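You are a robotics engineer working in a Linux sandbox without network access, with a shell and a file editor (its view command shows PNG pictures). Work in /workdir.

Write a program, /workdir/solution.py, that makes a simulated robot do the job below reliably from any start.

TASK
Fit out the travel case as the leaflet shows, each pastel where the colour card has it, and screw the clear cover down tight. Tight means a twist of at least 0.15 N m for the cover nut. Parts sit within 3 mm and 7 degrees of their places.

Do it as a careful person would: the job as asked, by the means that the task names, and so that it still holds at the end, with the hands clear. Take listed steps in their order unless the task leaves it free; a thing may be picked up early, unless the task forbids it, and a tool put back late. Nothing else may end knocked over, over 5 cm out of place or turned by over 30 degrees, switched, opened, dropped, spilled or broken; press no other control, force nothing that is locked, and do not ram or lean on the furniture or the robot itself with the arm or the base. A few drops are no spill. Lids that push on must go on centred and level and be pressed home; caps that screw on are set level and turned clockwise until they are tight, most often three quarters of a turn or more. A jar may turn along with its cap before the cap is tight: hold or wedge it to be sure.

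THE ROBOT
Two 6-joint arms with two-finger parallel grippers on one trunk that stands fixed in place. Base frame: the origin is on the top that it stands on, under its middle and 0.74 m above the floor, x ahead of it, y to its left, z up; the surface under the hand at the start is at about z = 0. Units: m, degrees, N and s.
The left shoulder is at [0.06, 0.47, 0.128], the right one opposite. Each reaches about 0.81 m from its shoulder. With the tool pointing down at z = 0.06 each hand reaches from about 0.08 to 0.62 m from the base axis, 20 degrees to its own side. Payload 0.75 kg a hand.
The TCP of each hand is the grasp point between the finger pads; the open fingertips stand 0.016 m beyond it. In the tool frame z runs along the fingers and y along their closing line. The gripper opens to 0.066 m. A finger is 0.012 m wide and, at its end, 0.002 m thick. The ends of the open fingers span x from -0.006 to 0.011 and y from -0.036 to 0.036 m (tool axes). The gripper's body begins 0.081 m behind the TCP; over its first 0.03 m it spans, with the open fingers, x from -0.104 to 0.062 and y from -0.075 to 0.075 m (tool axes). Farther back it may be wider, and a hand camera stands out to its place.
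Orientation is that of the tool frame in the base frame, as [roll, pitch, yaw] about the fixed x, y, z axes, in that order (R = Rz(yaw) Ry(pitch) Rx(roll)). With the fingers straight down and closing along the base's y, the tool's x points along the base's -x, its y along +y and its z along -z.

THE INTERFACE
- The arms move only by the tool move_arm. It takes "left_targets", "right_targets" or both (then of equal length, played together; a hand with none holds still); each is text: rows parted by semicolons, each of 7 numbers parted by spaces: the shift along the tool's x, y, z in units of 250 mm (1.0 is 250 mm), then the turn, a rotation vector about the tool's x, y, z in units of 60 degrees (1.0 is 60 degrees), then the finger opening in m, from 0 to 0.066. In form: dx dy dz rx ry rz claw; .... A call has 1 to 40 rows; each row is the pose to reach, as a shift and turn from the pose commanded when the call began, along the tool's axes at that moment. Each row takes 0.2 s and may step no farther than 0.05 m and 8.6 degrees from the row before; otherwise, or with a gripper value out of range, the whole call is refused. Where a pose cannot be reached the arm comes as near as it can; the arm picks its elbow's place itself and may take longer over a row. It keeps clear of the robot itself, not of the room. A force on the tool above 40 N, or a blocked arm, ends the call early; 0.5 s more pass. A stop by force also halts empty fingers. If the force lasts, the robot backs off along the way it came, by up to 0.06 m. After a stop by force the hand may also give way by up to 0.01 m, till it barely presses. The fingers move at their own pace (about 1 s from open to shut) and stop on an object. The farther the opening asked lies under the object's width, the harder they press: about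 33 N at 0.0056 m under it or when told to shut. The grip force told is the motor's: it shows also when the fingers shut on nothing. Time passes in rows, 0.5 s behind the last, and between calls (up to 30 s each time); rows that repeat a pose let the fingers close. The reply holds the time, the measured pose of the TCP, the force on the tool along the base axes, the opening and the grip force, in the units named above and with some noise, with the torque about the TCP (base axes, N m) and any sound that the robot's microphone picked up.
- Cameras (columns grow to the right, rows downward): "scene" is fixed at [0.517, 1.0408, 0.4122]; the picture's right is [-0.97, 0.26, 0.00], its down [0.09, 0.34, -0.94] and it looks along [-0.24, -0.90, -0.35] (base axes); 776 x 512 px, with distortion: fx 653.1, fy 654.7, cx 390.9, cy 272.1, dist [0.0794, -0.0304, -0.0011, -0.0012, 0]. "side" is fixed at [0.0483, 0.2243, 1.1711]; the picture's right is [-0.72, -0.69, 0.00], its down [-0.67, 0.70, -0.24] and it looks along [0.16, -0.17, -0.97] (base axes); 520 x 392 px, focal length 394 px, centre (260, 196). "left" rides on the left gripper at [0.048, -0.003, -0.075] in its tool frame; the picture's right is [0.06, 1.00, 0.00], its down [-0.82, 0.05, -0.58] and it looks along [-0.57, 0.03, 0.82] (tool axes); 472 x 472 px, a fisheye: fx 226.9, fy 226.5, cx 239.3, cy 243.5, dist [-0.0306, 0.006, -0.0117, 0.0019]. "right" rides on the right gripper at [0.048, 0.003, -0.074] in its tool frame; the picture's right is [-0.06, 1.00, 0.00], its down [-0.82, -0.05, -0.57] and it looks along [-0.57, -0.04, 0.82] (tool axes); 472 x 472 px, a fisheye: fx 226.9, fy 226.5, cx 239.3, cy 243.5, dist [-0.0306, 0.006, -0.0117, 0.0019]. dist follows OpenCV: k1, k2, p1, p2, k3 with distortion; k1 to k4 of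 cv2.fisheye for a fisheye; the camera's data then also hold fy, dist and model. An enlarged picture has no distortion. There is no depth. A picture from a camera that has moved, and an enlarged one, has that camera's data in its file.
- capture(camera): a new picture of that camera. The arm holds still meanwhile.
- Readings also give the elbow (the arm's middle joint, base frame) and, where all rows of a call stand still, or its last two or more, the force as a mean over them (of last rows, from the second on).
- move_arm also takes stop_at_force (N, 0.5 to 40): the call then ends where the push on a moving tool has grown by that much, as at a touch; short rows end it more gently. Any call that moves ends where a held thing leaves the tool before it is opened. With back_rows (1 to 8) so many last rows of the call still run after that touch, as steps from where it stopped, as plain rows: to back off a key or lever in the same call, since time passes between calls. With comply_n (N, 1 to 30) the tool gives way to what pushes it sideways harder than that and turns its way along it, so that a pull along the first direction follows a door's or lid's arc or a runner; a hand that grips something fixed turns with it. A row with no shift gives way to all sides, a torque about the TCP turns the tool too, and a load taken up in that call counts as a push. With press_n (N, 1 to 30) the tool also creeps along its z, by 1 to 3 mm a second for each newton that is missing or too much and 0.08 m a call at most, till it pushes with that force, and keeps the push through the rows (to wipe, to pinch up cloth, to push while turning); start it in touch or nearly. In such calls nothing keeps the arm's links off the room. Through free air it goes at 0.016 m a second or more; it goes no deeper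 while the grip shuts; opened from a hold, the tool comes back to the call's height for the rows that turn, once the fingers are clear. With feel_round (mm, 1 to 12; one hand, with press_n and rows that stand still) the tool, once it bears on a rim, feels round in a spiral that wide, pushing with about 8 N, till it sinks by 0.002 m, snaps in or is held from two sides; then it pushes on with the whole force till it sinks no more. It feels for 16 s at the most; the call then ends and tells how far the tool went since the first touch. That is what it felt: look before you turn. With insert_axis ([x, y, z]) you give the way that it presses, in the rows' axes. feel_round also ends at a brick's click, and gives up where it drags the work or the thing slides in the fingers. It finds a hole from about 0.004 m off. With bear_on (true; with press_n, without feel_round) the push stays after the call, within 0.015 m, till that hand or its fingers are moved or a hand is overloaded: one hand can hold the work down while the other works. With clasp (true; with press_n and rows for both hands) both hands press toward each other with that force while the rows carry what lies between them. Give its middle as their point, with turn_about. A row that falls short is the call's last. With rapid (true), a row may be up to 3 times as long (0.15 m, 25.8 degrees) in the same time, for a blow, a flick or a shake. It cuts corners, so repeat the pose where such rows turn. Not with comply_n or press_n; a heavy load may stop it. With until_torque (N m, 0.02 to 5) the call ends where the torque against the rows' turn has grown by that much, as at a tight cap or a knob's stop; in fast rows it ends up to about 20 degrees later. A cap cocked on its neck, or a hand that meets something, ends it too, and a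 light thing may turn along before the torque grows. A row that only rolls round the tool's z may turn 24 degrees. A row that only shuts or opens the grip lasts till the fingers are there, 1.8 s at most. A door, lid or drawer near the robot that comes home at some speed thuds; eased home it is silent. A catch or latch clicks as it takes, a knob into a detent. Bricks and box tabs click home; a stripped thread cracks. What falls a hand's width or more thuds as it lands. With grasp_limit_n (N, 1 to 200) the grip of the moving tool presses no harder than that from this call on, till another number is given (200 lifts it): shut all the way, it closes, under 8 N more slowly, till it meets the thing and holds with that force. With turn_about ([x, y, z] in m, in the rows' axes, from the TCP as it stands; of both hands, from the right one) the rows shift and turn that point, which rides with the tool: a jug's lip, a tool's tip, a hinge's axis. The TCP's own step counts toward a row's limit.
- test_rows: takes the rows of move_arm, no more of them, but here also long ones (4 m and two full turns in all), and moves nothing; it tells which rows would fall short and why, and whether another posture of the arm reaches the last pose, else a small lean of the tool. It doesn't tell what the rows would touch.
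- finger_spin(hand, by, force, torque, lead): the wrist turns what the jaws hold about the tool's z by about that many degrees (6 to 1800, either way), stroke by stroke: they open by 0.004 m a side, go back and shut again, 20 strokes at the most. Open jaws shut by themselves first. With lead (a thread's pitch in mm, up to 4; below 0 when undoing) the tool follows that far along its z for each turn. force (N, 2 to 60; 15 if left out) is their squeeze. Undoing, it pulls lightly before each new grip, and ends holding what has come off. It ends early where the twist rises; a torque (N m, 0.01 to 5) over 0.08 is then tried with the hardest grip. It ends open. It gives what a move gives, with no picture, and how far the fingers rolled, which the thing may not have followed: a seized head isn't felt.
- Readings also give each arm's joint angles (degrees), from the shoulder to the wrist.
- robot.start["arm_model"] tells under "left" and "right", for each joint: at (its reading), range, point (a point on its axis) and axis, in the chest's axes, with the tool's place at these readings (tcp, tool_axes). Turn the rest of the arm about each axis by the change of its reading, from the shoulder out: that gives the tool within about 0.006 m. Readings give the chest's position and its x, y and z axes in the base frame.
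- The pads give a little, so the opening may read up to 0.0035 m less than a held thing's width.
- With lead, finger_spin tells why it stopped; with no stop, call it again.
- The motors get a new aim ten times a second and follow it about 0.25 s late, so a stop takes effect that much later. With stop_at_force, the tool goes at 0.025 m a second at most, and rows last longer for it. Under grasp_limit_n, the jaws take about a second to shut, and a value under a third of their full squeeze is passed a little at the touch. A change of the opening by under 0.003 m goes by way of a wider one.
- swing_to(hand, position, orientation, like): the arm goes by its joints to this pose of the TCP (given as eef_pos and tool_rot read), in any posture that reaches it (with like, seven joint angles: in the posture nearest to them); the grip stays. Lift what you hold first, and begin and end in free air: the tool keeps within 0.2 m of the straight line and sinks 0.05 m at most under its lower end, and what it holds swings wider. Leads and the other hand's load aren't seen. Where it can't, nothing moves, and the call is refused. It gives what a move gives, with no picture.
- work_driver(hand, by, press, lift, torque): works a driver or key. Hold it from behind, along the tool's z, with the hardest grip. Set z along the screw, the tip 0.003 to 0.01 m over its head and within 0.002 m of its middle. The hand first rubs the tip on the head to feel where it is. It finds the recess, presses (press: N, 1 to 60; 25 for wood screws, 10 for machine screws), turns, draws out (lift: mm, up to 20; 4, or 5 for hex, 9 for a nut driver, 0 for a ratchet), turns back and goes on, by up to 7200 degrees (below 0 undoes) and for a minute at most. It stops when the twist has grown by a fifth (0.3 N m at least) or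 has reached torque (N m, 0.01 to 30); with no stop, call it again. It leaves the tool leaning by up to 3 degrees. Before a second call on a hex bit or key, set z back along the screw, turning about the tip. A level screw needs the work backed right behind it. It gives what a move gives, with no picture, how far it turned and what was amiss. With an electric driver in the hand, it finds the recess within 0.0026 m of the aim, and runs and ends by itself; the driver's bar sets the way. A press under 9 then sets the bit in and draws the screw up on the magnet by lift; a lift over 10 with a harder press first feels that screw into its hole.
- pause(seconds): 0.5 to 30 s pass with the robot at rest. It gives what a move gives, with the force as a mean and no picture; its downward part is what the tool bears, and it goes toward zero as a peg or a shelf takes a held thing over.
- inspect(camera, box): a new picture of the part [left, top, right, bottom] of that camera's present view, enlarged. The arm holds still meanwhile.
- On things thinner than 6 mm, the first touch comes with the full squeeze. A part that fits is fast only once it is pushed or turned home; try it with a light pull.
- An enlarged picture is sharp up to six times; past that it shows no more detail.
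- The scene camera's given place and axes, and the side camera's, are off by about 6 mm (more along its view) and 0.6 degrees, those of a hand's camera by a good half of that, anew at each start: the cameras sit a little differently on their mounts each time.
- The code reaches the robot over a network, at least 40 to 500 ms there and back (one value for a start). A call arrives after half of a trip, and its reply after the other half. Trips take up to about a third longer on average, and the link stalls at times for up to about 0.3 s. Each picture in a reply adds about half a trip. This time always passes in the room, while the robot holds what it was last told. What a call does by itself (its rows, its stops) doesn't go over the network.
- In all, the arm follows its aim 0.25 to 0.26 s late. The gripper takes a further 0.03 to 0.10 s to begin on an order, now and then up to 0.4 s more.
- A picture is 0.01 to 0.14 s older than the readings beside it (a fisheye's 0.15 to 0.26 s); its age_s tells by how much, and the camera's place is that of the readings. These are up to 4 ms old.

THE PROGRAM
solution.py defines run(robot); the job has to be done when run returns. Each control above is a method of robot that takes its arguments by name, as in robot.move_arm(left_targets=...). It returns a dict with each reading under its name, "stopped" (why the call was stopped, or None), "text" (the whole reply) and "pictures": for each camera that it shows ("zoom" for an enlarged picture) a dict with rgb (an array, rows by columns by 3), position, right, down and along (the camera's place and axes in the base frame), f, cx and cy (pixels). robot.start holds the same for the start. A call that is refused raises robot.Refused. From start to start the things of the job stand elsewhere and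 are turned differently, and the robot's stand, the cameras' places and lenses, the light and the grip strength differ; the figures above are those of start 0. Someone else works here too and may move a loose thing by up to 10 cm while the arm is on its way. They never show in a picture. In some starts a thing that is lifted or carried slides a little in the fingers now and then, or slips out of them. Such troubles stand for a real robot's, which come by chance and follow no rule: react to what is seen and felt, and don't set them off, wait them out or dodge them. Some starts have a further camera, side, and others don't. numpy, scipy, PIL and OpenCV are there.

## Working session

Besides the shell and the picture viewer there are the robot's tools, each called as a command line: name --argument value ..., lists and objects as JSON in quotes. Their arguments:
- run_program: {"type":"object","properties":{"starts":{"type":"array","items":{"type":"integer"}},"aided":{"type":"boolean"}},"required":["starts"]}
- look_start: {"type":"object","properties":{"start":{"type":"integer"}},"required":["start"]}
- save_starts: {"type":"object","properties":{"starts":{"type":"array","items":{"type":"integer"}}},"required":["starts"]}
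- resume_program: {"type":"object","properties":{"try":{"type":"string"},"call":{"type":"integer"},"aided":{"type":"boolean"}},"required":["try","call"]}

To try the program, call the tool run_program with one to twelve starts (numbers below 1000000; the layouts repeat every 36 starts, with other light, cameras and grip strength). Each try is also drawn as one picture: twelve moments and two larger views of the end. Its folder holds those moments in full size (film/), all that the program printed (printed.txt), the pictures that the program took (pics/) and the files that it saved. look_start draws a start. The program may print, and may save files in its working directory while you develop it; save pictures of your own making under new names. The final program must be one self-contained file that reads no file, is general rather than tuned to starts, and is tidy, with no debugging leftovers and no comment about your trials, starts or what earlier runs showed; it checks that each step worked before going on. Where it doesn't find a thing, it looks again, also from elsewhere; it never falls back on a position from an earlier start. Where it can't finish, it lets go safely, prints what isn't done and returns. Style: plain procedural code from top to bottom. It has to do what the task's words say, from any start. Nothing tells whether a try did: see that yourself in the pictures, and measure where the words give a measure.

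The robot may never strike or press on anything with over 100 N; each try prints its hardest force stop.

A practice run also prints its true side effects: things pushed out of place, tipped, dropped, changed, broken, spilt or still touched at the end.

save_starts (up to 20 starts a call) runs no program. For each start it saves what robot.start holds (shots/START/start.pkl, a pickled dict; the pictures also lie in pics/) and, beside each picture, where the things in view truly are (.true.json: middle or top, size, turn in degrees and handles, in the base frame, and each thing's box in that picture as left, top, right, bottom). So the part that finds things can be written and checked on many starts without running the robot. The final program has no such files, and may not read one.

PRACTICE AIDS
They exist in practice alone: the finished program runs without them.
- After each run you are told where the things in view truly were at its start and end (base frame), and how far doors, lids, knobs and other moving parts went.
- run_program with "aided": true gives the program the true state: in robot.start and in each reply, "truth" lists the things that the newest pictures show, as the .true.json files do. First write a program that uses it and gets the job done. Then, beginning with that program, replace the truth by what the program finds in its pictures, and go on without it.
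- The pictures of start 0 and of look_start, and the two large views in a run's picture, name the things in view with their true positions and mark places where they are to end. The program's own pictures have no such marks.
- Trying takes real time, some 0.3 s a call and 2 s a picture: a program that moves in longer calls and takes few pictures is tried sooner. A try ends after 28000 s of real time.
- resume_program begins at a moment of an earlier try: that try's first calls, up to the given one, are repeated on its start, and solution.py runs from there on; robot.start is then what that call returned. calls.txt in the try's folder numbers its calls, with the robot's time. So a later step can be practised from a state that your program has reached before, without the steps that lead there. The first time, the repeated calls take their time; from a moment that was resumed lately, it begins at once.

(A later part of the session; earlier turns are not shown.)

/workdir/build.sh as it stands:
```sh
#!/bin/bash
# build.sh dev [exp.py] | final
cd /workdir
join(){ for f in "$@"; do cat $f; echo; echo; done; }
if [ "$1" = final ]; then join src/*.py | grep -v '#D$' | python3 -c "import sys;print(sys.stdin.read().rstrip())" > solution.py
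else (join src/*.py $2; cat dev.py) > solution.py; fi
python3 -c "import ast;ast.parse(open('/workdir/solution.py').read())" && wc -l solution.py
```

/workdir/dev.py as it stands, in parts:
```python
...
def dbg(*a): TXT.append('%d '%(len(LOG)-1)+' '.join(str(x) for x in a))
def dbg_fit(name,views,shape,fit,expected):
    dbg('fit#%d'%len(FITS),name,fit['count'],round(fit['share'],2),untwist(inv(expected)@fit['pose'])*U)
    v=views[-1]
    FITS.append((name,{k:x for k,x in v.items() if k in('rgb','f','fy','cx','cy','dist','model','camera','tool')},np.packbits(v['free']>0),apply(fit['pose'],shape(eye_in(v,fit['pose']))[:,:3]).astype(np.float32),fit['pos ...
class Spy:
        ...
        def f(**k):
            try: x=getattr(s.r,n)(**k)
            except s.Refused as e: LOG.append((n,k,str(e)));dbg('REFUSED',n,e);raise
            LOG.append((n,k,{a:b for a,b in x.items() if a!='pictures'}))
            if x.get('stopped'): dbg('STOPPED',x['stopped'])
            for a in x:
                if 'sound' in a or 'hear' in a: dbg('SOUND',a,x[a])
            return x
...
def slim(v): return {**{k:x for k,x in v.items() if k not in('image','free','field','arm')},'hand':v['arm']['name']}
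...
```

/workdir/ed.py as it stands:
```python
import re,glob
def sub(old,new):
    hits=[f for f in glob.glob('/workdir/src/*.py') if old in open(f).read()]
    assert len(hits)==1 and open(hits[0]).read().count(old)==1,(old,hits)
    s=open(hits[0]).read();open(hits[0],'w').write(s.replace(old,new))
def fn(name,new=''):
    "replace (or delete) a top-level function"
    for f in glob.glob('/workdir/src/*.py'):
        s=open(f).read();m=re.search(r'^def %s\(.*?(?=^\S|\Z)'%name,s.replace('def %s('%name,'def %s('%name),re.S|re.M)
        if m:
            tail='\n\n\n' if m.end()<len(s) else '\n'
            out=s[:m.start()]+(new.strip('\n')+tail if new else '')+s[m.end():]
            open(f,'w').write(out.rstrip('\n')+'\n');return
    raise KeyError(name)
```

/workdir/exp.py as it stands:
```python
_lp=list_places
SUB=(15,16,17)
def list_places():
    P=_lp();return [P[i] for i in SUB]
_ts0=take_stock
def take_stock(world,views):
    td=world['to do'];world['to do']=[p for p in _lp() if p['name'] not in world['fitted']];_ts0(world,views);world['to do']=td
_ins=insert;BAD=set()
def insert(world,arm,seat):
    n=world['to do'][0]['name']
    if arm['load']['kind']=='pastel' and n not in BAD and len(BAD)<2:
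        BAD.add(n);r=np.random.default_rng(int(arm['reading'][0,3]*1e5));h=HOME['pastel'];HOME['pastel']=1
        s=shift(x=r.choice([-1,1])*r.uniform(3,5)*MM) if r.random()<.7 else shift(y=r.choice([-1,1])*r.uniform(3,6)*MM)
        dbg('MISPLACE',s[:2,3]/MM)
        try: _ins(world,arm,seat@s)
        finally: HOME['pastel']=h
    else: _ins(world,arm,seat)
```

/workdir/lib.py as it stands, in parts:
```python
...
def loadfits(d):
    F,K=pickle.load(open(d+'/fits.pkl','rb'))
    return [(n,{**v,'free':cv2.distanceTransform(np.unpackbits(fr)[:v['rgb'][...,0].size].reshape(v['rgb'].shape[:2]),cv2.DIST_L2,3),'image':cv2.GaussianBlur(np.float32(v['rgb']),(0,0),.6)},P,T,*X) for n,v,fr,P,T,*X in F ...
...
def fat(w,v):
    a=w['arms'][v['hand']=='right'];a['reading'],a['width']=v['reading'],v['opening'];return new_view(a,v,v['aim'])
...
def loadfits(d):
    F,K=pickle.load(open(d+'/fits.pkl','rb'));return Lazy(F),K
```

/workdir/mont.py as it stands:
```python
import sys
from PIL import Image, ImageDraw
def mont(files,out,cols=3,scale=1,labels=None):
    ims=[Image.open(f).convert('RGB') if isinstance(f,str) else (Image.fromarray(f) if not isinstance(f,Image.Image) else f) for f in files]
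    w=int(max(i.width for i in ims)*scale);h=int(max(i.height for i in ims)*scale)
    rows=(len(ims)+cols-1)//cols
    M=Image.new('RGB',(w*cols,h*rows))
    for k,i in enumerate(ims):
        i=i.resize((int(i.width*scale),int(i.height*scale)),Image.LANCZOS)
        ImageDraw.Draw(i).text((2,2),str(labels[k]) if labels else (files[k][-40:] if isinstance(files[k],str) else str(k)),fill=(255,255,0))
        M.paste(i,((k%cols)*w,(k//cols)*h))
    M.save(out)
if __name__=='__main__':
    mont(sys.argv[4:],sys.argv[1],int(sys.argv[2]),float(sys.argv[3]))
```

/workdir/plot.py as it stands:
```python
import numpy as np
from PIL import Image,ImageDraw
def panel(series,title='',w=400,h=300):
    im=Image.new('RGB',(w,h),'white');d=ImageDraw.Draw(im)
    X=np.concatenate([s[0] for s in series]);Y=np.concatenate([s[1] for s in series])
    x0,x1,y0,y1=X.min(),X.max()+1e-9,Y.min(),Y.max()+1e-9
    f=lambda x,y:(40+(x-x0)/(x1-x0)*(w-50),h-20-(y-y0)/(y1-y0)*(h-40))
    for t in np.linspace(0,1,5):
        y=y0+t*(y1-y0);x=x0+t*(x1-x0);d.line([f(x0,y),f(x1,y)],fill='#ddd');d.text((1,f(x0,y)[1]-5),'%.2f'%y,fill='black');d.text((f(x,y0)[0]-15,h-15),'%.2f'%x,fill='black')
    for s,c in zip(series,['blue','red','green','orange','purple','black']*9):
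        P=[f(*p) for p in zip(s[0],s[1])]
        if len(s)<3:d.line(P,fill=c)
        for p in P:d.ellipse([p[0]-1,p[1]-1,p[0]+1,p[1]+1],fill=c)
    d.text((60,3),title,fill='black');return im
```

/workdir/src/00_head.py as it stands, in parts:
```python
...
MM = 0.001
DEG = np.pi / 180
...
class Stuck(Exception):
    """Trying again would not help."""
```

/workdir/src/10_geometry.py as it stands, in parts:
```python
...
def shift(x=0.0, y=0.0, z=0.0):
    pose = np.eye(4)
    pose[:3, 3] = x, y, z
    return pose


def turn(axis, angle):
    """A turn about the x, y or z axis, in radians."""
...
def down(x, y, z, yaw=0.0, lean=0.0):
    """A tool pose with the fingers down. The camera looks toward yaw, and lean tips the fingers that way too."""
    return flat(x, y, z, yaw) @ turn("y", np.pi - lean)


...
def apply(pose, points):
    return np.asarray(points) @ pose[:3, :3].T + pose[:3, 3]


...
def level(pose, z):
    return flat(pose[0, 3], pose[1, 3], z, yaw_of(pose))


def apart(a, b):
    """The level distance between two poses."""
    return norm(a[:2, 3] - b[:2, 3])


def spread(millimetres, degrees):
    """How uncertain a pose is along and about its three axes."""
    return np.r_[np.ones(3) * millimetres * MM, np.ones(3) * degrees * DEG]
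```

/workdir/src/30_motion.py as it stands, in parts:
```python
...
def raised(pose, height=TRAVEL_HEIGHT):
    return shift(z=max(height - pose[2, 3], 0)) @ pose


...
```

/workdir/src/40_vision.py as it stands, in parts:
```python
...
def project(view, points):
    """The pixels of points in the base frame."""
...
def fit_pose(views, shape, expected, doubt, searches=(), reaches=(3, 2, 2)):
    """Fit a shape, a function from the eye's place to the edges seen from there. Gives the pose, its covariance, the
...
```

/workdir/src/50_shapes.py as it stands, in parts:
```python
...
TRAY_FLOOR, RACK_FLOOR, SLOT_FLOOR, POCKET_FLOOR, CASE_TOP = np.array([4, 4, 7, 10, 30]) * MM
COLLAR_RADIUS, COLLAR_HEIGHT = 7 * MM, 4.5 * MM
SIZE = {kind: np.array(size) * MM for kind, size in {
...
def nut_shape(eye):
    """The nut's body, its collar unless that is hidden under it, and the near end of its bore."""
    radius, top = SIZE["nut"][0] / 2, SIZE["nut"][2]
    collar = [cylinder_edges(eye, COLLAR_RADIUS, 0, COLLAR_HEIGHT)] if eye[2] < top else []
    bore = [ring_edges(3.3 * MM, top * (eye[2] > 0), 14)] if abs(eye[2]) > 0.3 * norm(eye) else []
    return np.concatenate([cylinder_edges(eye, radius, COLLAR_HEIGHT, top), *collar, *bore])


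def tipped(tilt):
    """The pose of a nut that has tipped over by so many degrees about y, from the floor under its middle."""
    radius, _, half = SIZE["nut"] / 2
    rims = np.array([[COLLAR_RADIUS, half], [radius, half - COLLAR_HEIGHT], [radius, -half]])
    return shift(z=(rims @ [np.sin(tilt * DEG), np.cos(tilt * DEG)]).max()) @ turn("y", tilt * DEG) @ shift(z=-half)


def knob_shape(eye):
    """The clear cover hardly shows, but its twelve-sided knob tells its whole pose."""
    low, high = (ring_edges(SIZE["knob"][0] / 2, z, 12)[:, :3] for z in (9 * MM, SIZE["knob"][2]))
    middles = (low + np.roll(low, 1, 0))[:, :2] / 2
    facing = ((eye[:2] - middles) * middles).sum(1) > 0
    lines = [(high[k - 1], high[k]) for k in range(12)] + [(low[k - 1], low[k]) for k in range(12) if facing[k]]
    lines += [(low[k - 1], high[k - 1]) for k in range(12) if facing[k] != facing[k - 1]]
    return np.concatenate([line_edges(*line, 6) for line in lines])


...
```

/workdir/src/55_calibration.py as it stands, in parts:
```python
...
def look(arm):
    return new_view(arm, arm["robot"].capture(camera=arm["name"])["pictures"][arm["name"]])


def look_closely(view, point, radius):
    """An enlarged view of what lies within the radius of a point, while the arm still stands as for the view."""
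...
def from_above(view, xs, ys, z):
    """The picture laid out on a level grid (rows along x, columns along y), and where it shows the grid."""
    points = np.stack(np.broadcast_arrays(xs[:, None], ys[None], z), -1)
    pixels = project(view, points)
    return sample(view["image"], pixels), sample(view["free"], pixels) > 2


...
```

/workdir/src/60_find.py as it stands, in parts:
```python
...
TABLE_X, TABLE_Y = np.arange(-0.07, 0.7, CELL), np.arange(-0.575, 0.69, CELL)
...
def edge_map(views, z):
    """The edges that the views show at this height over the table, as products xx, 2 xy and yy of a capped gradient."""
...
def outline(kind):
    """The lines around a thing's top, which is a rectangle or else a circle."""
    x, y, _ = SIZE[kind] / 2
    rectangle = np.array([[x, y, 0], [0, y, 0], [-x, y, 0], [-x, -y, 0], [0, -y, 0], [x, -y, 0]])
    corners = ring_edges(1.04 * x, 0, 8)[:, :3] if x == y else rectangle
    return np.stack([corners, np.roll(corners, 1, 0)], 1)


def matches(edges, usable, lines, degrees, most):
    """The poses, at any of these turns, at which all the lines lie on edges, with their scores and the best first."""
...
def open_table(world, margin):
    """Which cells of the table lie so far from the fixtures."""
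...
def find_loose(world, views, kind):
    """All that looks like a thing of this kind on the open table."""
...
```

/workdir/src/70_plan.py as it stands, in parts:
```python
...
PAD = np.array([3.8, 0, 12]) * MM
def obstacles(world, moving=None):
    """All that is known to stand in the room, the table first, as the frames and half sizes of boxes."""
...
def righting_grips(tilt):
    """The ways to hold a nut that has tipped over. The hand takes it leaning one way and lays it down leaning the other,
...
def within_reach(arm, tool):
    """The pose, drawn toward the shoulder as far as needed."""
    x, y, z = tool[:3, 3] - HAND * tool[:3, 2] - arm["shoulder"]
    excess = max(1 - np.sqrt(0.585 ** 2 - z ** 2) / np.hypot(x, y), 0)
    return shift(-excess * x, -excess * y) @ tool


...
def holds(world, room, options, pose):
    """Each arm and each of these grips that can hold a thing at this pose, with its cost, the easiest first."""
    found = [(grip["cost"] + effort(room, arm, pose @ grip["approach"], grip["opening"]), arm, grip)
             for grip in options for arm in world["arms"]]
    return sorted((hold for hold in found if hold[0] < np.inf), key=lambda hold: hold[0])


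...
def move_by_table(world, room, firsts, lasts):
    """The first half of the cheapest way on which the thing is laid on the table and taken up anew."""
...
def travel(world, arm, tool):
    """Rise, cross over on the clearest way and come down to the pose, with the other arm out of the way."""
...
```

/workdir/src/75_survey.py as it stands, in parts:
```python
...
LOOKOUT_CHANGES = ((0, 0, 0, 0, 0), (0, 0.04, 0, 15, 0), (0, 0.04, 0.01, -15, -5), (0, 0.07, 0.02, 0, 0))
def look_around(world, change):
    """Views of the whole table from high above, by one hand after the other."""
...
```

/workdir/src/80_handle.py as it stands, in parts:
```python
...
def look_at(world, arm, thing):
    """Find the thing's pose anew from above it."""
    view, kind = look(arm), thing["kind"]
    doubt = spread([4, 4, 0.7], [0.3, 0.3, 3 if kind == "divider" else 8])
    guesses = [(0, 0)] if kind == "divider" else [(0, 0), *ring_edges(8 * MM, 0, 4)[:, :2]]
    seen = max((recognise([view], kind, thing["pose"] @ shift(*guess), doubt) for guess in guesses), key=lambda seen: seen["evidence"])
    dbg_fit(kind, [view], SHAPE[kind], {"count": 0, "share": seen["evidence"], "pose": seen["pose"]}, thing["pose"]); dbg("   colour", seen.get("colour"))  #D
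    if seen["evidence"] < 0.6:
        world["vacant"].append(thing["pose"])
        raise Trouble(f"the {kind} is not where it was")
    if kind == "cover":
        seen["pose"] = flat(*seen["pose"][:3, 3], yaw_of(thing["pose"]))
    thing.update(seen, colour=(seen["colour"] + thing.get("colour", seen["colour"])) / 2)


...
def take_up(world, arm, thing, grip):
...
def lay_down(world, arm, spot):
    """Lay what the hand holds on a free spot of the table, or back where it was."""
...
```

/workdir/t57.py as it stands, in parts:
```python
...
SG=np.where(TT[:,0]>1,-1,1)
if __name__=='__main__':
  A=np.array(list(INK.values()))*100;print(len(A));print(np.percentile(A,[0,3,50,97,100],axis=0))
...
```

View /workdir/o.png

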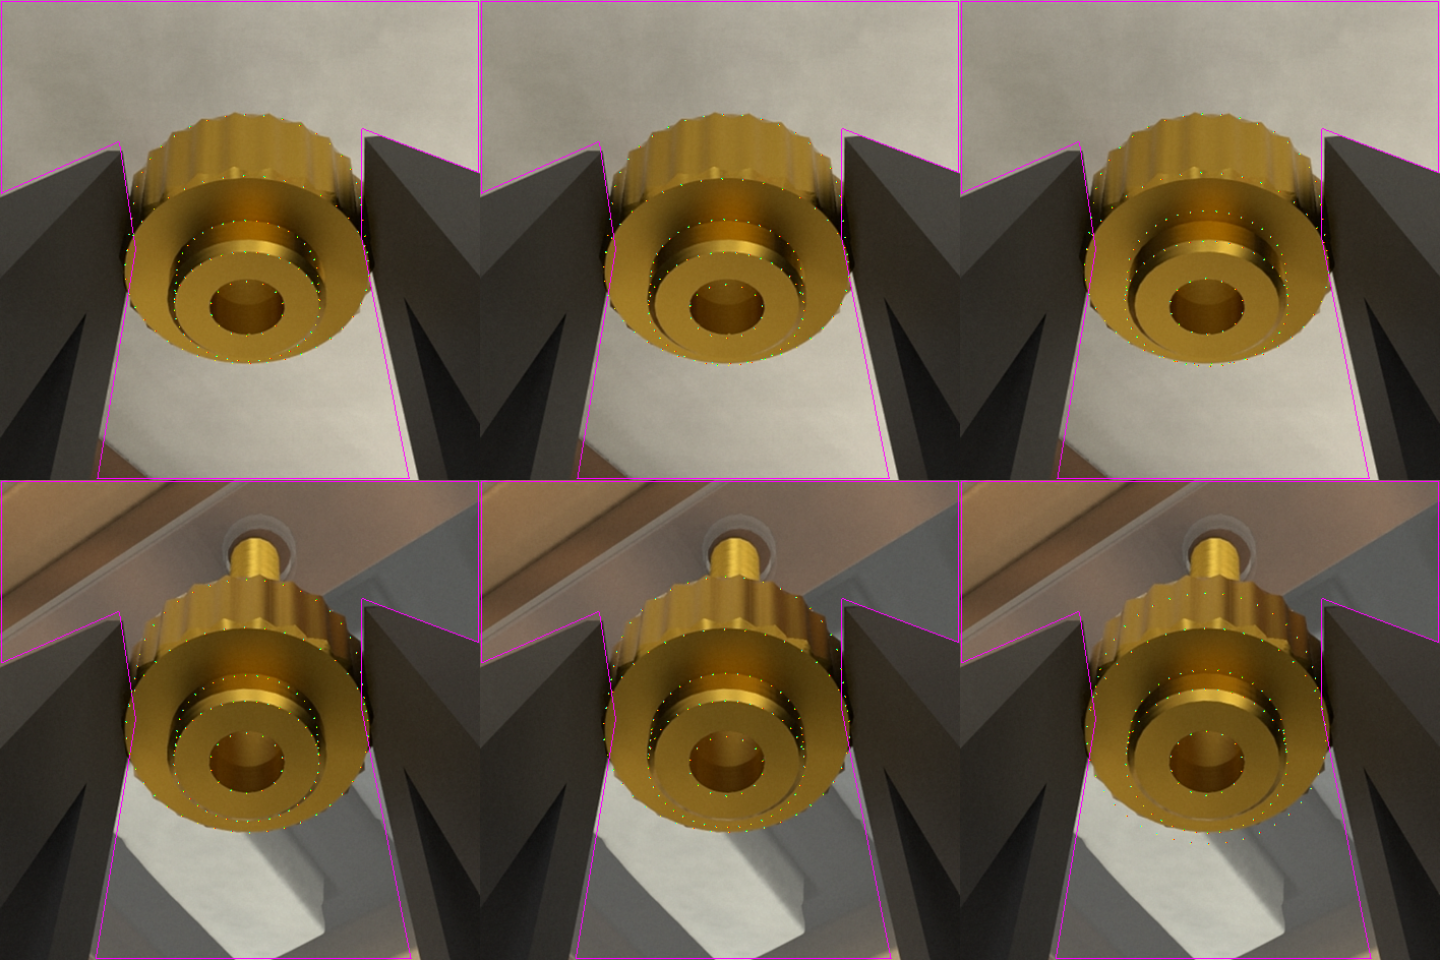

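```bash
cd /workdir && python3 - <<'E'
from ed import *
sub('COLLAR_RADIUS, COLLAR_HEIGHT = 7 * MM','COLLAR_RADIUS, COLLAR_HEIGHT = 6.8 * MM')
sub('''def knob_shape(eye):''','''def tipped_shape(tilt):
    def shape(eye):
        edges = nut_shape(apply(inv(lie), eye))
        return np.c_[apply(lie, edges[:, :3]), edges[:, 3:] @ lie[:3, :3].T]

    lie = tipped(tilt)
    return shape


def knob_shape(eye):''')
E
cat > exp6.py <<'E'
def x_see(world,arm,thing,tilt,tag):
    view=look(arm);zoom=look_closely(view,apply(thing['pose'],[0,0,.01]),.03)
    fit=max((fit_pose([view],tipped_shape(tilt),thing['pose']@shift(x),spread([4,4,.7],[.3,.3,6]),(8,3)) for x in (0,.005,-.005)),key=lambda f:f['share'])
    dbg_fit('x %s %d'%(tag,tilt),[zoom],tipped_shape(tilt),fit,thing['pose'])
    thing['pose']=level(fit['pose'],0);KEEP.setdefault('nut',[]).append((tilt,thing['pose'],slim(view),slim(zoom)))
def x_turn(world,thing,t0,t1,rest):
    room=obstacles(world,thing);G=[]
    for g in righting_grips(t0 or 180):
        if g['cost']: continue
        if t1>t0:
            a=turn('z',np.pi)@inv(tipped(max((t0 or 180)-75,0))@inv(tipped(t0 or 180)))@g['tool']
            g={**g,'approach':turn('z',np.pi)@g['approach'],'tool':tipped(t1)@inv(tipped(t0))@a}
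        G.append(g)
    firsts=holds(world,room,G,thing['pose'])
    nxt=[(0,a,{'tool':down(0,0,.011,yaw,l*DEG)@shift(*-PAD),'opening':.034}) for a in world['arms'] for yaw,l in (((0,45),(np.pi,-30)) if (t0,rest)==(0,90) else ((np.pi,45),(0,-30)))]
    m=move_by_table(world,room,firsts,nxt);dbg('XTURN',t0,t1,len(firsts),m[0])
    if m[0]==np.inf: raise Stuck('no turn')
    _,arm,grip,spot=m;arm['opening']=.04
    travel(world,arm,raised(thing['pose']@grip['approach'],.075));x_see(world,arm,thing,t0,'before')
    thing['tilt']=1;take_up(world,arm,thing,grip);lay_down(world,arm,spot)
    x_see(world,arm,thing,rest,'after')
    travel(world,arm,within_reach(arm,down(*thing['pose'][:2,3],.075)));x_see(world,arm,thing,rest,'above')
def x_stock(world,nuts,tilts):
    import copy
    views=look_around(world,LOOKOUT_CHANGES[0])
    KEEP.setdefault('around',[]).append((copy.deepcopy({**world,'arms':[{**a,'robot':None} for a in world['arms']]}),[slim(v) for v in views],[(t,n['pose']) for t,n in zip(tilts,nuts)]))
def fill(world,place):
    if place['name']!='nut 1': return
    a,b=nuts=[t for t in world['loose'] if t['kind']=='nut']
    x_turn(world,a,0,80,90);x_turn(world,b,0,50,46);x_stock(world,nuts,(90,46))
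    x_turn(world,a,90,165,180);x_turn(world,b,46,100,90);x_stock(world,nuts,(180,90))
    x_turn(world,a,180,105,90);x_turn(world,a,90,15,0)
E
./build.sh dev exp6.py
```

```text
1723 solution.py
```

run_program --starts '[35790,27373,61,18,34,4]'

```text
start 35790: the program ran to its end; ended at 310 s after 170 calls; force stops 0; side effects: none; picture: runs/043_start35790/film.png
truly, at the start (base frame, m): case divider middle [0.196, 0.0, 0.015], turned 0.0 degrees; case divider middle [0.23, 0.0, 0.015], turned 0.0 degrees; case divider middle [0.264, 0.0, 0.015], turned 0.0 degrees; yellow half stick middle [0.425, -0.325, 0.012], turned -77.0 degrees; orange half stick middle [0.421, -0.524, 0.008], turned -35.0 degrees; red half stick middle [0.204, -0.145, 0.008], turned 17.0 degrees; pink half stick middle [0.512, -0.176, 0.008], turned 42.0 degrees; purple half stick middle [0.358, -0.404, 0.012], turned -105.0 degrees; blue half stick middle [0.526, -0.254, 0.008], turned -90.0 degrees; teal half stick middle [0.539, -0.465, 0.008], turned 98.0 degrees; green half stick middle [0.501, -0.351, 0.008], turned 111.0 degrees; brown half stick middle [0.174, -0.204, 0.008], turned 93.0 degrees; white half stick middle [0.381, -0.249, 0.012], turned -88.0 degrees; grey half stick middle [0.371, -0.312, 0.012], turned -74.0 degrees; black half stick middle [0.264, -0.404, 0.012], turned 80.0 degrees; clear case cover middle [0.268, 0.294, 0.011], turned 168.0 degrees
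truly, at the end (base frame, m): case divider middle [0.196, 0.0, 0.015], turned 0.0 degrees; case divider middle [0.23, 0.0, 0.015], turned 0.0 degrees; case divider middle [0.264, 0.0, 0.015], turned 0.0 degrees; yellow half stick middle [0.425, -0.325, 0.012], turned -77.0 degrees; orange half stick middle [0.421, -0.524, 0.008], turned -35.0 degrees; red half stick middle [0.204, -0.145, 0.008], turned 17.0 degrees; pink half stick middle [0.512, -0.176, 0.008], turned 42.0 degrees; purple half stick middle [0.358, -0.404, 0.012], turned -105.0 degrees; blue half stick middle [0.526, -0.254, 0.008], turned -90.0 degrees; teal half stick middle [0.539, -0.465, 0.008], turned 98.0 degrees; green half stick middle [0.501, -0.351, 0.008], turned 111.0 degrees; brown half stick middle [0.174, -0.204, 0.008], turned 93.0 degrees; white half stick middle [0.381, -0.249, 0.012], turned -88.0 degrees; grey half stick middle [0.371, -0.312, 0.012], turned -74.0 degrees; black half stick middle [0.264, -0.404, 0.012], turned 80.0 degrees; clear case cover middle [0.268, 0.294, 0.011], turned 168.0 degrees
Stopped: no turn. Not done: nut 1, nut 2.

start 27373: the program ran to its end; ended at 499 s after 268 calls; force stops 0; side effects: none; picture: runs/043_start27373/film.png
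truly, at the start (base frame, m): case divider middle [0.196, 0.1, 0.015], turned 0.0 degrees; case divider middle [0.23, 0.1, 0.015], turned 0.0 degrees; case divider middle [0.264, 0.1, 0.015], turned 0.0 degrees; yellow half stick middle [0.492, -0.248, 0.008], turned -100.0 degrees; orange half stick middle [0.207, -0.149, 0.008], turned -14.0 degrees; red half stick middle [0.505, 0.025, 0.008], turned -157.0 degrees; pink half stick middle [0.335, -0.131, 0.012], turned 163.0 degrees; purple half stick middle [0.156, -0.349, 0.008], turned -156.0 degrees; blue half stick middle [0.493, -0.131, 0.008], turned -104.0 degrees; teal half stick middle [0.504, -0.392, 0.008], turned -8.0 degrees; green half stick middle [0.413, -0.305, 0.012], turned 156.0 degrees; brown half stick middle [0.434, -0.382, 0.008], turned -83.0 degrees; white half stick middle [0.099, -0.038, 0.008], turned 121.0 degrees; grey half stick middle [0.129, -0.119, 0.008], turned -28.0 degrees; black half stick middle [0.322, -0.413, 0.008], turned -11.0 degrees; clear case cover middle [0.371, 0.482, 0.011], turned -100.0 degrees
truly, at the end (base frame, m): case divider middle [0.196, 0.1, 0.015], turned 0.0 degrees; case divider middle [0.23, 0.1, 0.015], turned 0.0 degrees; case divider middle [0.264, 0.1, 0.015], turned 0.0 degrees; yellow half stick middle [0.492, -0.248, 0.008], turned -100.0 degrees; orange half stick middle [0.207, -0.149, 0.008], turned -14.0 degrees; red half stick middle [0.505, 0.025, 0.008], turned -157.0 degrees; pink half stick middle [0.335, -0.131, 0.012], turned 163.0 degrees; purple half stick middle [0.156, -0.349, 0.008], turned -156.0 degrees; blue half stick middle [0.493, -0.131, 0.008], turned -104.0 degrees; teal half stick middle [0.504, -0.392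, 0.008], turned -8.0 degrees; green half stick middle [0.413, -0.305, 0.012], turned 156.0 degrees; brown half stick middle [0.434, -0.382, 0.008], turned -83.0 degrees; white half stick middle [0.099, -0.038, 0.008], turned 121.0 degrees; grey half stick middle [0.129, -0.119, 0.008], turned -28.0 degrees; black half stick middle [0.322, -0.413, 0.008], turned -11.0 degrees; clear case cover middle [0.371, 0.482, 0.011], turned -100.0 degrees
Stopped: no turn. Not done: nut 1, nut 2.

start 61: the program ran to its end; ended at 354 s after 164 calls; force stops 0; side effects: none; picture: runs/043_start61/film.png
truly, at the start (base frame, m): case divider middle [0.146, 0.15, 0.015], turned 0.0 degrees; case divider middle [0.18, 0.15, 0.015], turned 0.0 degrees; case divider middle [0.214, 0.15, 0.015], turned 0.0 degrees; yellow half stick middle [0.446, 0.106, 0.008], turned 70.0 degrees; orange half stick middle [0.081, -0.326, 0.008], turned -112.0 degrees; red half stick middle [0.238, -0.168, 0.012], turned 30.0 degrees; pink half stick middle [0.338, -0.344, 0.008], turned -81.0 degrees; purple half stick middle [0.431, -0.203, 0.008], turned 52.0 degrees; blue half stick middle [0.224, -0.257, 0.012], turned -77.0 degrees; teal half stick middle [0.344, -0.202, 0.012], turned -26.0 degrees; green half stick middle [0.318, -0.067, 0.012], turned 117.0 degrees; brown half stick middle [0.454, -0.042, 0.008], turned 139.0 degrees; white half stick middle [0.46, -0.296, 0.008], turned 131.0 degrees; grey half stick middle [0.182, 0.061, 0.008], turned -173.0 degrees; black half stick middle [0.125, -0.177, 0.008], turned -110.0 degrees; clear case cover middle [0.251, 0.533, 0.011], turned -67.0 degrees
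truly, at the end (base frame, m): case divider middle [0.146, 0.15, 0.015], turned 0.0 degrees; case divider middle [0.18, 0.15, 0.015], turned 0.0 degrees; case divider middle [0.214, 0.15, 0.015], turned 0.0 degrees; yellow half stick middle [0.446, 0.106, 0.008], turned 70.0 degrees; orange half stick middle [0.081, -0.326, 0.008], turned -112.0 degrees; red half stick middle [0.238, -0.168, 0.012], turned 30.0 degrees; pink half stick middle [0.338, -0.344, 0.008], turned -81.0 degrees; purple half stick middle [0.431, -0.203, 0.008], turned 52.0 degrees; blue half stick middle [0.224, -0.257, 0.012], turned -77.0 degrees; teal half stick middle [0.344, -0.202, 0.012], turned -26.0 degrees; green half stick middle [0.318, -0.067, 0.012], turned 117.0 degrees; brown half stick middle [0.454, -0.042, 0.008], turned 139.0 degrees; white half stick middle [0.46, -0.296, 0.008], turned 131.0 degrees; grey half stick middle [0.182, 0.061, 0.008], turned -173.0 degrees; black half stick middle [0.125, -0.177, 0.008], turned -110.0 degrees; clear case cover middle [0.251, 0.533, 0.011], turned -67.0 degrees
Stopped: no turn. Not done: nut 1, nut 2.

start 18: the program ran to its end; ended at 340 s after 167 calls; force stops 0; side effects: none; picture: runs/043_start18/film.png
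truly, at the start (base frame, m): case divider middle [0.196, 0.1, 0.015], turned 0.0 degrees; case divider middle [0.23, 0.1, 0.015], turned 0.0 degrees; case divider middle [0.264, 0.1, 0.015], turned 0.0 degrees; yellow half stick middle [0.422, -0.301, 0.012], turned -69.0 degrees; orange half stick middle [0.426, -0.384, 0.008], turned -153.0 degrees; red half stick middle [0.266, -0.26, 0.012], turned 119.0 degrees; pink half stick middle [0.523, -0.35, 0.008], turned 77.0 degrees; purple half stick middle [0.3, -0.388, 0.008], turned -69.0 degrees; blue half stick middle [0.151, -0.054, 0.008], turned 74.0 degrees; teal half stick middle [0.12, -0.347, 0.008], turned -78.0 degrees; green half stick middle [0.201, -0.08, 0.008], turned 76.0 degrees; brown half stick middle [0.2, -0.302, 0.008], turned -126.0 degrees; white half stick middle [0.099, -0.211, 0.008], turned -116.0 degrees; grey half stick middle [0.518, -0.094, 0.008], turned -76.0 degrees; black half stick middle [0.493, -0.208, 0.008], turned -126.0 degrees; clear case cover middle [0.298, 0.45, 0.011], turned -57.0 degrees
truly, at the end (base frame, m): case divider middle [0.196, 0.1, 0.015], turned 0.0 degrees; case divider middle [0.23, 0.1, 0.015], turned 0.0 degrees; case divider middle [0.264, 0.1, 0.015], turned 0.0 degrees; yellow half stick middle [0.422, -0.301, 0.012], turned -69.0 degrees; orange half stick middle [0.426, -0.384, 0.008], turned -153.0 degrees; red half stick middle [0.266, -0.26, 0.012], turned 119.0 degrees; pink half stick middle [0.523, -0.35, 0.008], turned 77.0 degrees; purple half stick middle [0.3, -0.388, 0.008], turned -69.0 degrees; blue half stick middle [0.151, -0.054, 0.008], turned 74.0 degrees; teal half stick middle [0.12, -0.347, 0.008], turned -78.0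 degrees; green half stick middle [0.201, -0.08, 0.008], turned 76.0 degrees; brown half stick middle [0.2, -0.302, 0.008], turned -126.0 degrees; white half stick middle [0.099, -0.211, 0.008], turned -116.0 degrees; grey half stick middle [0.518, -0.094, 0.008], turned -76.0 degrees; black half stick middle [0.493, -0.208, 0.008], turned -126.0 degrees; clear case cover middle [0.298, 0.45, 0.011], turned -57.0 degrees
Stopped: no turn. Not done: nut 1, nut 2.

start 34: the program ran to its end; ended at 474 s after 254 calls; force stops 0; side effects: none; picture: runs/043_start34/film.png
truly, at the start (base frame, m): case divider middle [0.146, 0.1, 0.015], turned 0.0 degrees; case divider middle [0.18, 0.1, 0.015], turned 0.0 degrees; case divider middle [0.214, 0.1, 0.015], turned 0.0 degrees; yellow half stick middle [0.212, -0.137, 0.012], turned 44.0 degrees; orange half stick middle [0.461, 0.017, 0.008], turned 56.0 degrees; red half stick middle [0.238, -0.424, 0.008], turned -38.0 degrees; pink half stick middle [0.006, -0.268, 0.008], turned 8.0 degrees; purple half stick middle [-0.009, -0.132, 0.008], turned -172.0 degrees; blue half stick middle [0.12, -0.028, 0.008], turned -90.0 degrees; teal half stick middle [0.134, -0.286, 0.008], turned 144.0 degrees; green half stick middle [0.444, -0.07, 0.008], turned 114.0 degrees; brown half stick middle [0.363, -0.169, 0.012], turned -171.0 degrees; white half stick middle [0.349, -0.239, 0.012], turned -25.0 degrees; grey half stick middle [0.1, -0.128, 0.008], turned -105.0 degrees; black half stick middle [0.334, -0.305, 0.012], turned 47.0 degrees; clear case cover middle [0.229, 0.443, 0.011], turned 98.0 degrees
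truly, at the end (base frame, m): case divider middle [0.146, 0.1, 0.015], turned 0.0 degrees; case divider middle [0.18, 0.1, 0.015], turned 0.0 degrees; case divider middle [0.214, 0.1, 0.015], turned 0.0 degrees; yellow half stick middle [0.212, -0.137, 0.012], turned 44.0 degrees; orange half stick middle [0.461, 0.017, 0.008], turned 56.0 degrees; red half stick middle [0.238, -0.424, 0.008], turned -38.0 degrees; pink half stick middle [0.006, -0.268, 0.008], turned 8.0 degrees; purple half stick middle [-0.009, -0.132, 0.008], turned -172.0 degrees; blue half stick middle [0.12, -0.028, 0.008], turned -90.0 degrees; teal half stick middle [0.134, -0.286, 0.008], turned 144.0 degrees; green half stick middle [0.444, -0.07, 0.008], turned 114.0 degrees; brown half stick middle [0.363, -0.169, 0.012], turned -171.0 degrees; white half stick middle [0.349, -0.239, 0.012], turned -25.0 degrees; grey half stick middle [0.1, -0.128, 0.008], turned -105.0 degrees; black half stick middle [0.334, -0.305, 0.012], turned 47.0 degrees; clear case cover middle [0.229, 0.443, 0.011], turned 98.0 degrees
Stopped: no turn. Not done: nut 1, nut 2.

start 4: the program ran to its end; ended at 322 s after 165 calls; force stops 0; side effects: none; picture: runs/043_start4/film.png
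truly, at the start (base frame, m): case divider middle [0.146, 0.15, 0.015], turned 0.0 degrees; case divider middle [0.18, 0.15, 0.015], turned 0.0 degrees; case divider middle [0.214, 0.15, 0.015], turned 0.0 degrees; yellow half stick middle [0.14, 0.048, 0.008], turned 91.0 degrees; orange half stick middle [0.436, -0.124, 0.008], turned 1.0 degrees; red half stick middle [0.213, -0.188, 0.012], turned 85.0 degrees; pink half stick middle [0.086, -0.164, 0.008], turned 136.0 degrees; purple half stick middle [0.074, 0.033, 0.008], turned 79.0 degrees; blue half stick middle [0.588, -0.254, 0.008], turned 130.0 degrees; teal half stick middle [0.346, -0.027, 0.008], turned 0.0 degrees; green half stick middle [-0.005, 0.1, 0.008], turned -74.0 degrees; brown half stick middle [0.236, -0.353, 0.008], turned -47.0 degrees; white half stick middle [0.366, -0.348, 0.008], turned 175.0 degrees; grey half stick middle [0.173, -0.165, 0.008], turned -89.0 degrees; black half stick middle [0.221, -0.118, 0.012], turned 142.0 degrees; clear case cover middle [0.276, 0.482, 0.011], turned -2.0 degrees
truly, at the end (base frame, m): case divider middle [0.146, 0.15, 0.015], turned 0.0 degrees; case divider middle [0.18, 0.15, 0.015], turned 0.0 degrees; case divider middle [0.214, 0.15, 0.015], turned 0.0 degrees; yellow half stick middle [0.14, 0.048, 0.008], turned 91.0 degrees; orange half stick middle [0.436, -0.124, 0.008], turned 1.0 degrees; red half stick middle [0.213, -0.188, 0.012], turned 85.0 degrees; pink half stick middle [0.086, -0.164, 0.008], turned 136.0 degrees; purple half stick middle [0.074, 0.033, 0.008], turned 79.0 degrees; blue half stick middle [0.588, -0.254, 0.008], turned 130.0 degrees; teal half stick middle [0.346, -0.027, 0.008], turned 0.0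 degrees; green half stick middle [-0.005, 0.1, 0.008], turned -74.0 degrees; brown half stick middle [0.236, -0.353, 0.008], turned -47.0 degrees; white half stick middle [0.366, -0.348, 0.008], turned 175.0 degrees; grey half stick middle [0.173, -0.165, 0.008], turned -89.0 degrees; black half stick middle [0.221, -0.118, 0.012], turned 142.0 degrees; clear case cover middle [0.276, 0.482, 0.011], turned -2.0 degrees
Stopped: no turn. Not done: nut 1, nut 2.
```

```bash
cd /workdir && for d in runs/043*; do echo $d $(grep "XTURN" $d/dbg.txt | awk '{printf "%s>%s n%s %.1f; ",$3,$4,$5,$6}') $(grep width $d/dbg.txt | awk '{print $3}'); done; cat > t65.py <<'E'
from lib import *
T=[]
for d in sorted(glob.glob('runs/043*')):
    F,K=loadfits(d)
    for i in range(len(F)):
        if F.F[i][0][:2]!='x ': continue
        n,v,P,pose,ex=F[i];im=v['rgb'].copy()
        for u in project(v,P): cv2.circle(im,(int(u[0]),int(u[1])),1,(0,255,0),-1)
        im=cv2.resize(im[70:-70,70:-70],(170,170),interpolation=cv2.INTER_AREA);cv2.putText(im,d[14:]+n[1:],(3,14),0,.45,(255,0,0));T.append(im)
while len(T)%9: T.append(T[0]*0)
cv2.imwrite('o.png',np.vstack([np.hstack(T[i:i+9]) for i in range(0,len(T),9)])[...,::-1])
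E
python3 t65.py
```

```text
runs/043_start18 0>80 n29 3.5; 0>50 n52 0.8; 90>165 n4 1.2; 46>100 n0 0.0; 0.0227 0.0227 0.0227
runs/043_start27373 0>80 n37 5.8; 0>50 n32 4.9; 90>165 n4 1.2; 46>100 n1 1.1; 180>105 n40 1.6; 90>15 n3 0.0; 0.023 0.023 0.0225 0.0227 0.0225
runs/043_start34 0>80 n21 2.4; 0>50 n28 0.6; 90>165 n4 1.1; 46>100 n1 0.8; 180>105 n20 1.6; 90>15 n4 0.0; 0.023 0.023 0.0226 0.0226 0.0226
runs/043_start35790 0>80 n51 1.6; 0>50 n18 1.0; 90>165 n4 1.2; 46>100 n0 0.0; 0.0225 0.023 0.0225
runs/043_start4 0>80 n19 1.7; 0>50 n11 4.7; 90>165 n4 1.1; 46>100 n0 0.0; 0.0226 0.0226 0.0226
runs/043_start61 0>80 n32 3.1; 0>50 n26 2.9; 90>165 n4 1.1; 46>100 n0 0.0; 0.023 0.0229 0.023
```

View /workdir/o.png

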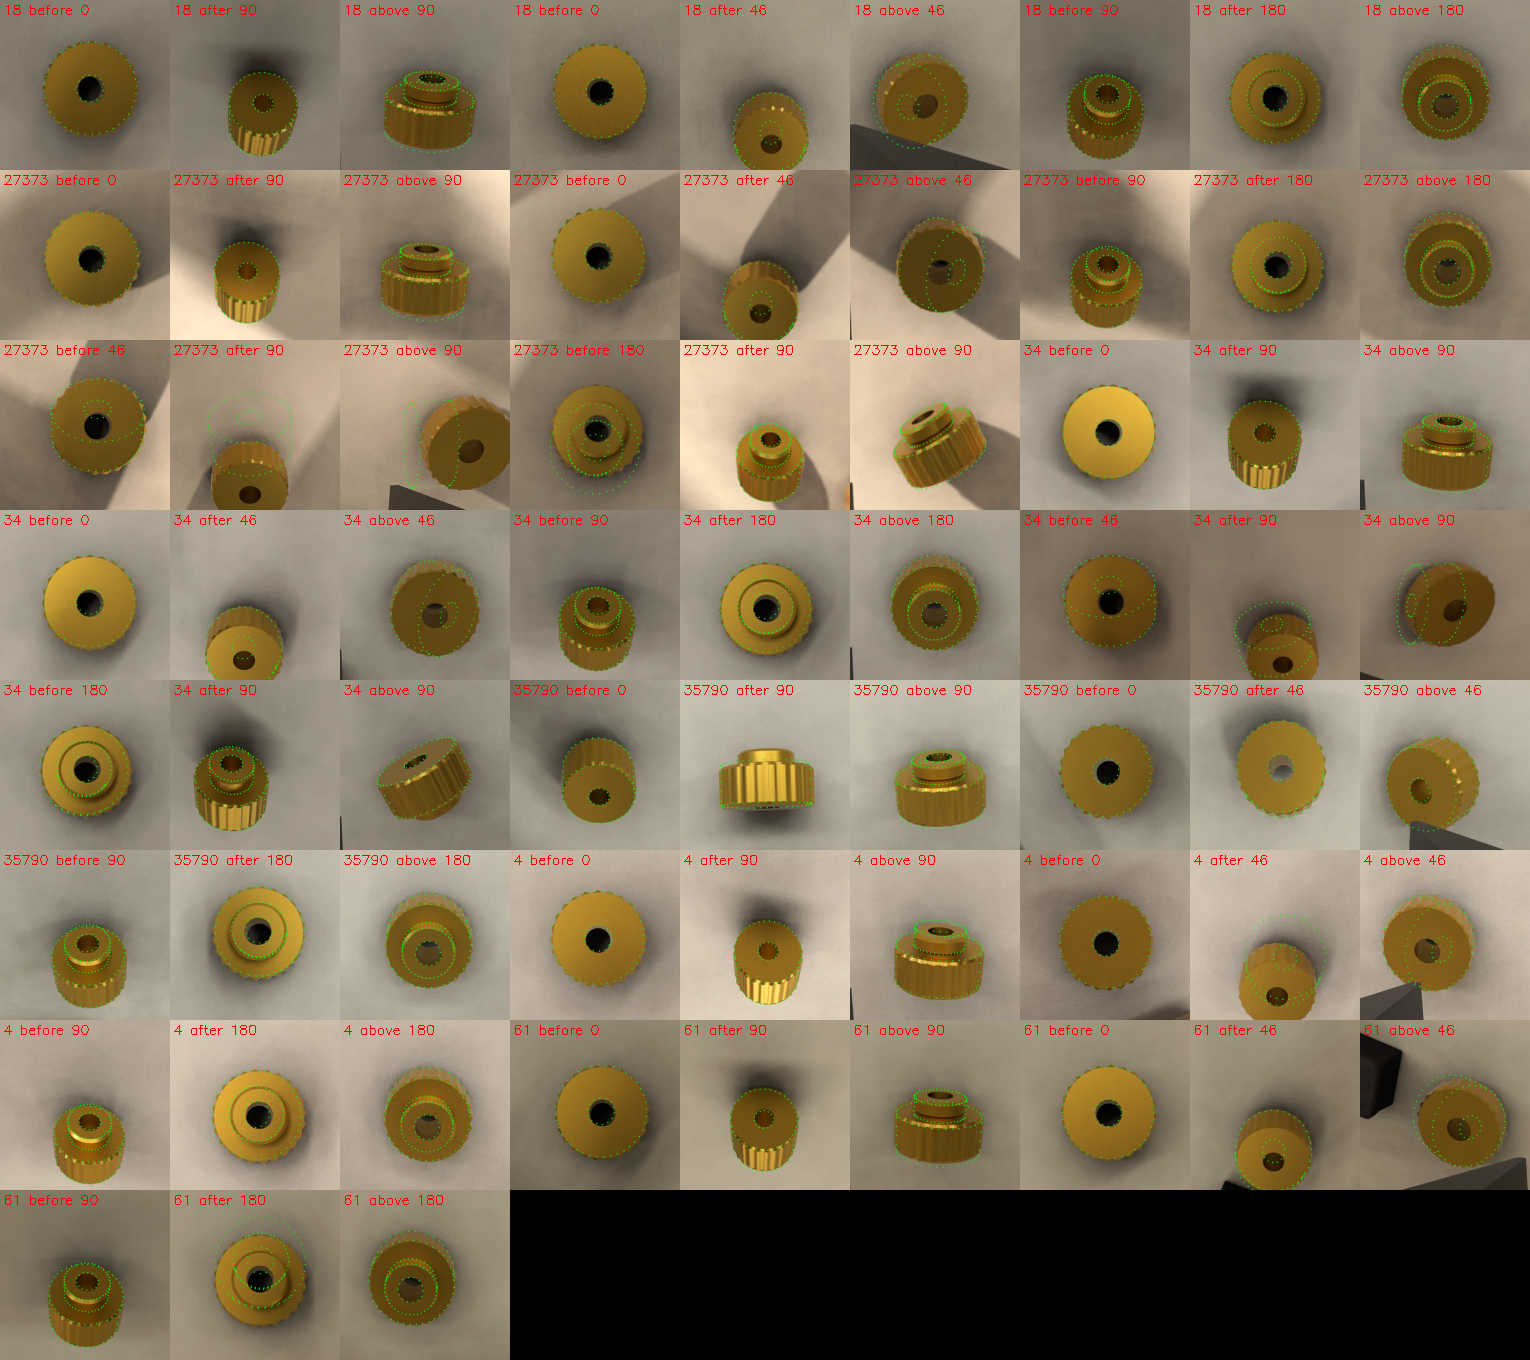

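```bash
cd /workdir && cat > t66.py <<'E'
from lib import *
def brass_map(views,xs,ys):
    total,weights=0,1e-3
    for view in views:
        image,seen=from_above(view,xs,ys,9*MM);eye=view['camera'][:3,3]
        weight=seen*(eye[2]/((xs[:,None]-eye[0])**2+(ys-eye[1])**2+eye[2]**2))**4
        total,weights=total+weight*np.log((image[...,1]+8)/(image[...,2]+8)),weights+weight
    y=total/weights
    return ndimage.gaussian_filter(y,2.5)-ndimage.gaussian_filter(y,10)
if __name__=='__main__':
  T=[]
  for d in sorted(glob.glob('runs/043*')):
    F,K=loadfits(d)
    for w,V,nuts in K['around']:
        V=[fat(w,v) for v in V];M=matches(edge_map(V,.0155),open_table(w,6*MM),outline('nut'),[0],60);L=find_loose(w,V,'nut')
        B=brass_map(V,TABLE_X,TABLE_Y)*open_table(w,6*MM);pk=np.nonzero((B==ndimage.maximum_filter(B,15))&(B>.1));P=[(B[i,j],shift(TABLE_X[i],TABLE_Y[j])) for i,j in zip(*pk)]
        for t,p in nuts: print(d[14:],t,[(k,round(float(s),2),round(apart(p,q)*1e3)) for k,(s,q) in enumerate(M) if apart(p,q)<.02],[round(float(x['evidence']),2) for x in L if apart(x['pose'],p)<.02],[(round(float(s),2),round(apart(p,q)*1e3)) for s,q in P if apart(p,q)<.02])
        print('   other',sorted([round(float(s),2) for s,q in P if all(apart(q,x['pose'])>.03 for x in w['loose'])])[::-1][:4])
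        T.append(np.uint8(np.clip(B[::-1,::-1]*400+60,0,255)))
  cv2.imwrite('o.png',np.vstack([np.hstack(T[i:i+2]) for i in range(0,6,2)]))
E
python3 t66.py
```

```text
18 90 [(2, 0.85, 1)] [1.44] [(0.58, 1)]
18 46 [(0, 0.96, 1)] [2.14] [(0.66, 1)]
   other []
27373 90 [(2, 0.85, 2)] [1.39] [(0.55, 2)]
27373 46 [(1, 0.89, 3)] [2.07] [(0.61, 3)]
   other [0.11, 0.1]
27373 180 [(2, 0.86, 2)] [1.73] [(0.61, 2)]
27373 90 [(1, 0.93, 10)] [1.95] [(0.59, 10)]
   other [0.11, 0.1]
34 90 [(2, 0.83, 1)] [1.12] [(0.56, 2)]
34 46 [(0, 0.9, 1)] [1.52] [(0.54, 1)]
   other [0.21, 0.15, 0.11]
34 180 [(1, 0.9, 2)] [1.67] [(0.57, 1)]
34 90 [(0, 0.96, 5)] [2.07] [(0.63, 5)]
   other [0.21, 0.15, 0.1]
35790 90 [(2, 0.79, 1)] [1.21] [(0.55, 1)]
35790 46 [(0, 0.91, 0)] [1.66] [(0.63, 0)]
   other []
4 90 [(2, 0.8, 4)] [0.99] [(0.53, 2)]
4 46 [(0, 0.93, 1)] [1.95] [(0.52, 2)]
   other [0.16, 0.15, 0.15, 0.15]
61 90 [(2, 0.82, 3)] [1.01] [(0.58, 1)]
61 46 [(0, 0.95, 2)] [2.04] [(0.64, 2)]
   other [0.24, 0.17, 0.16, 0.16]
```

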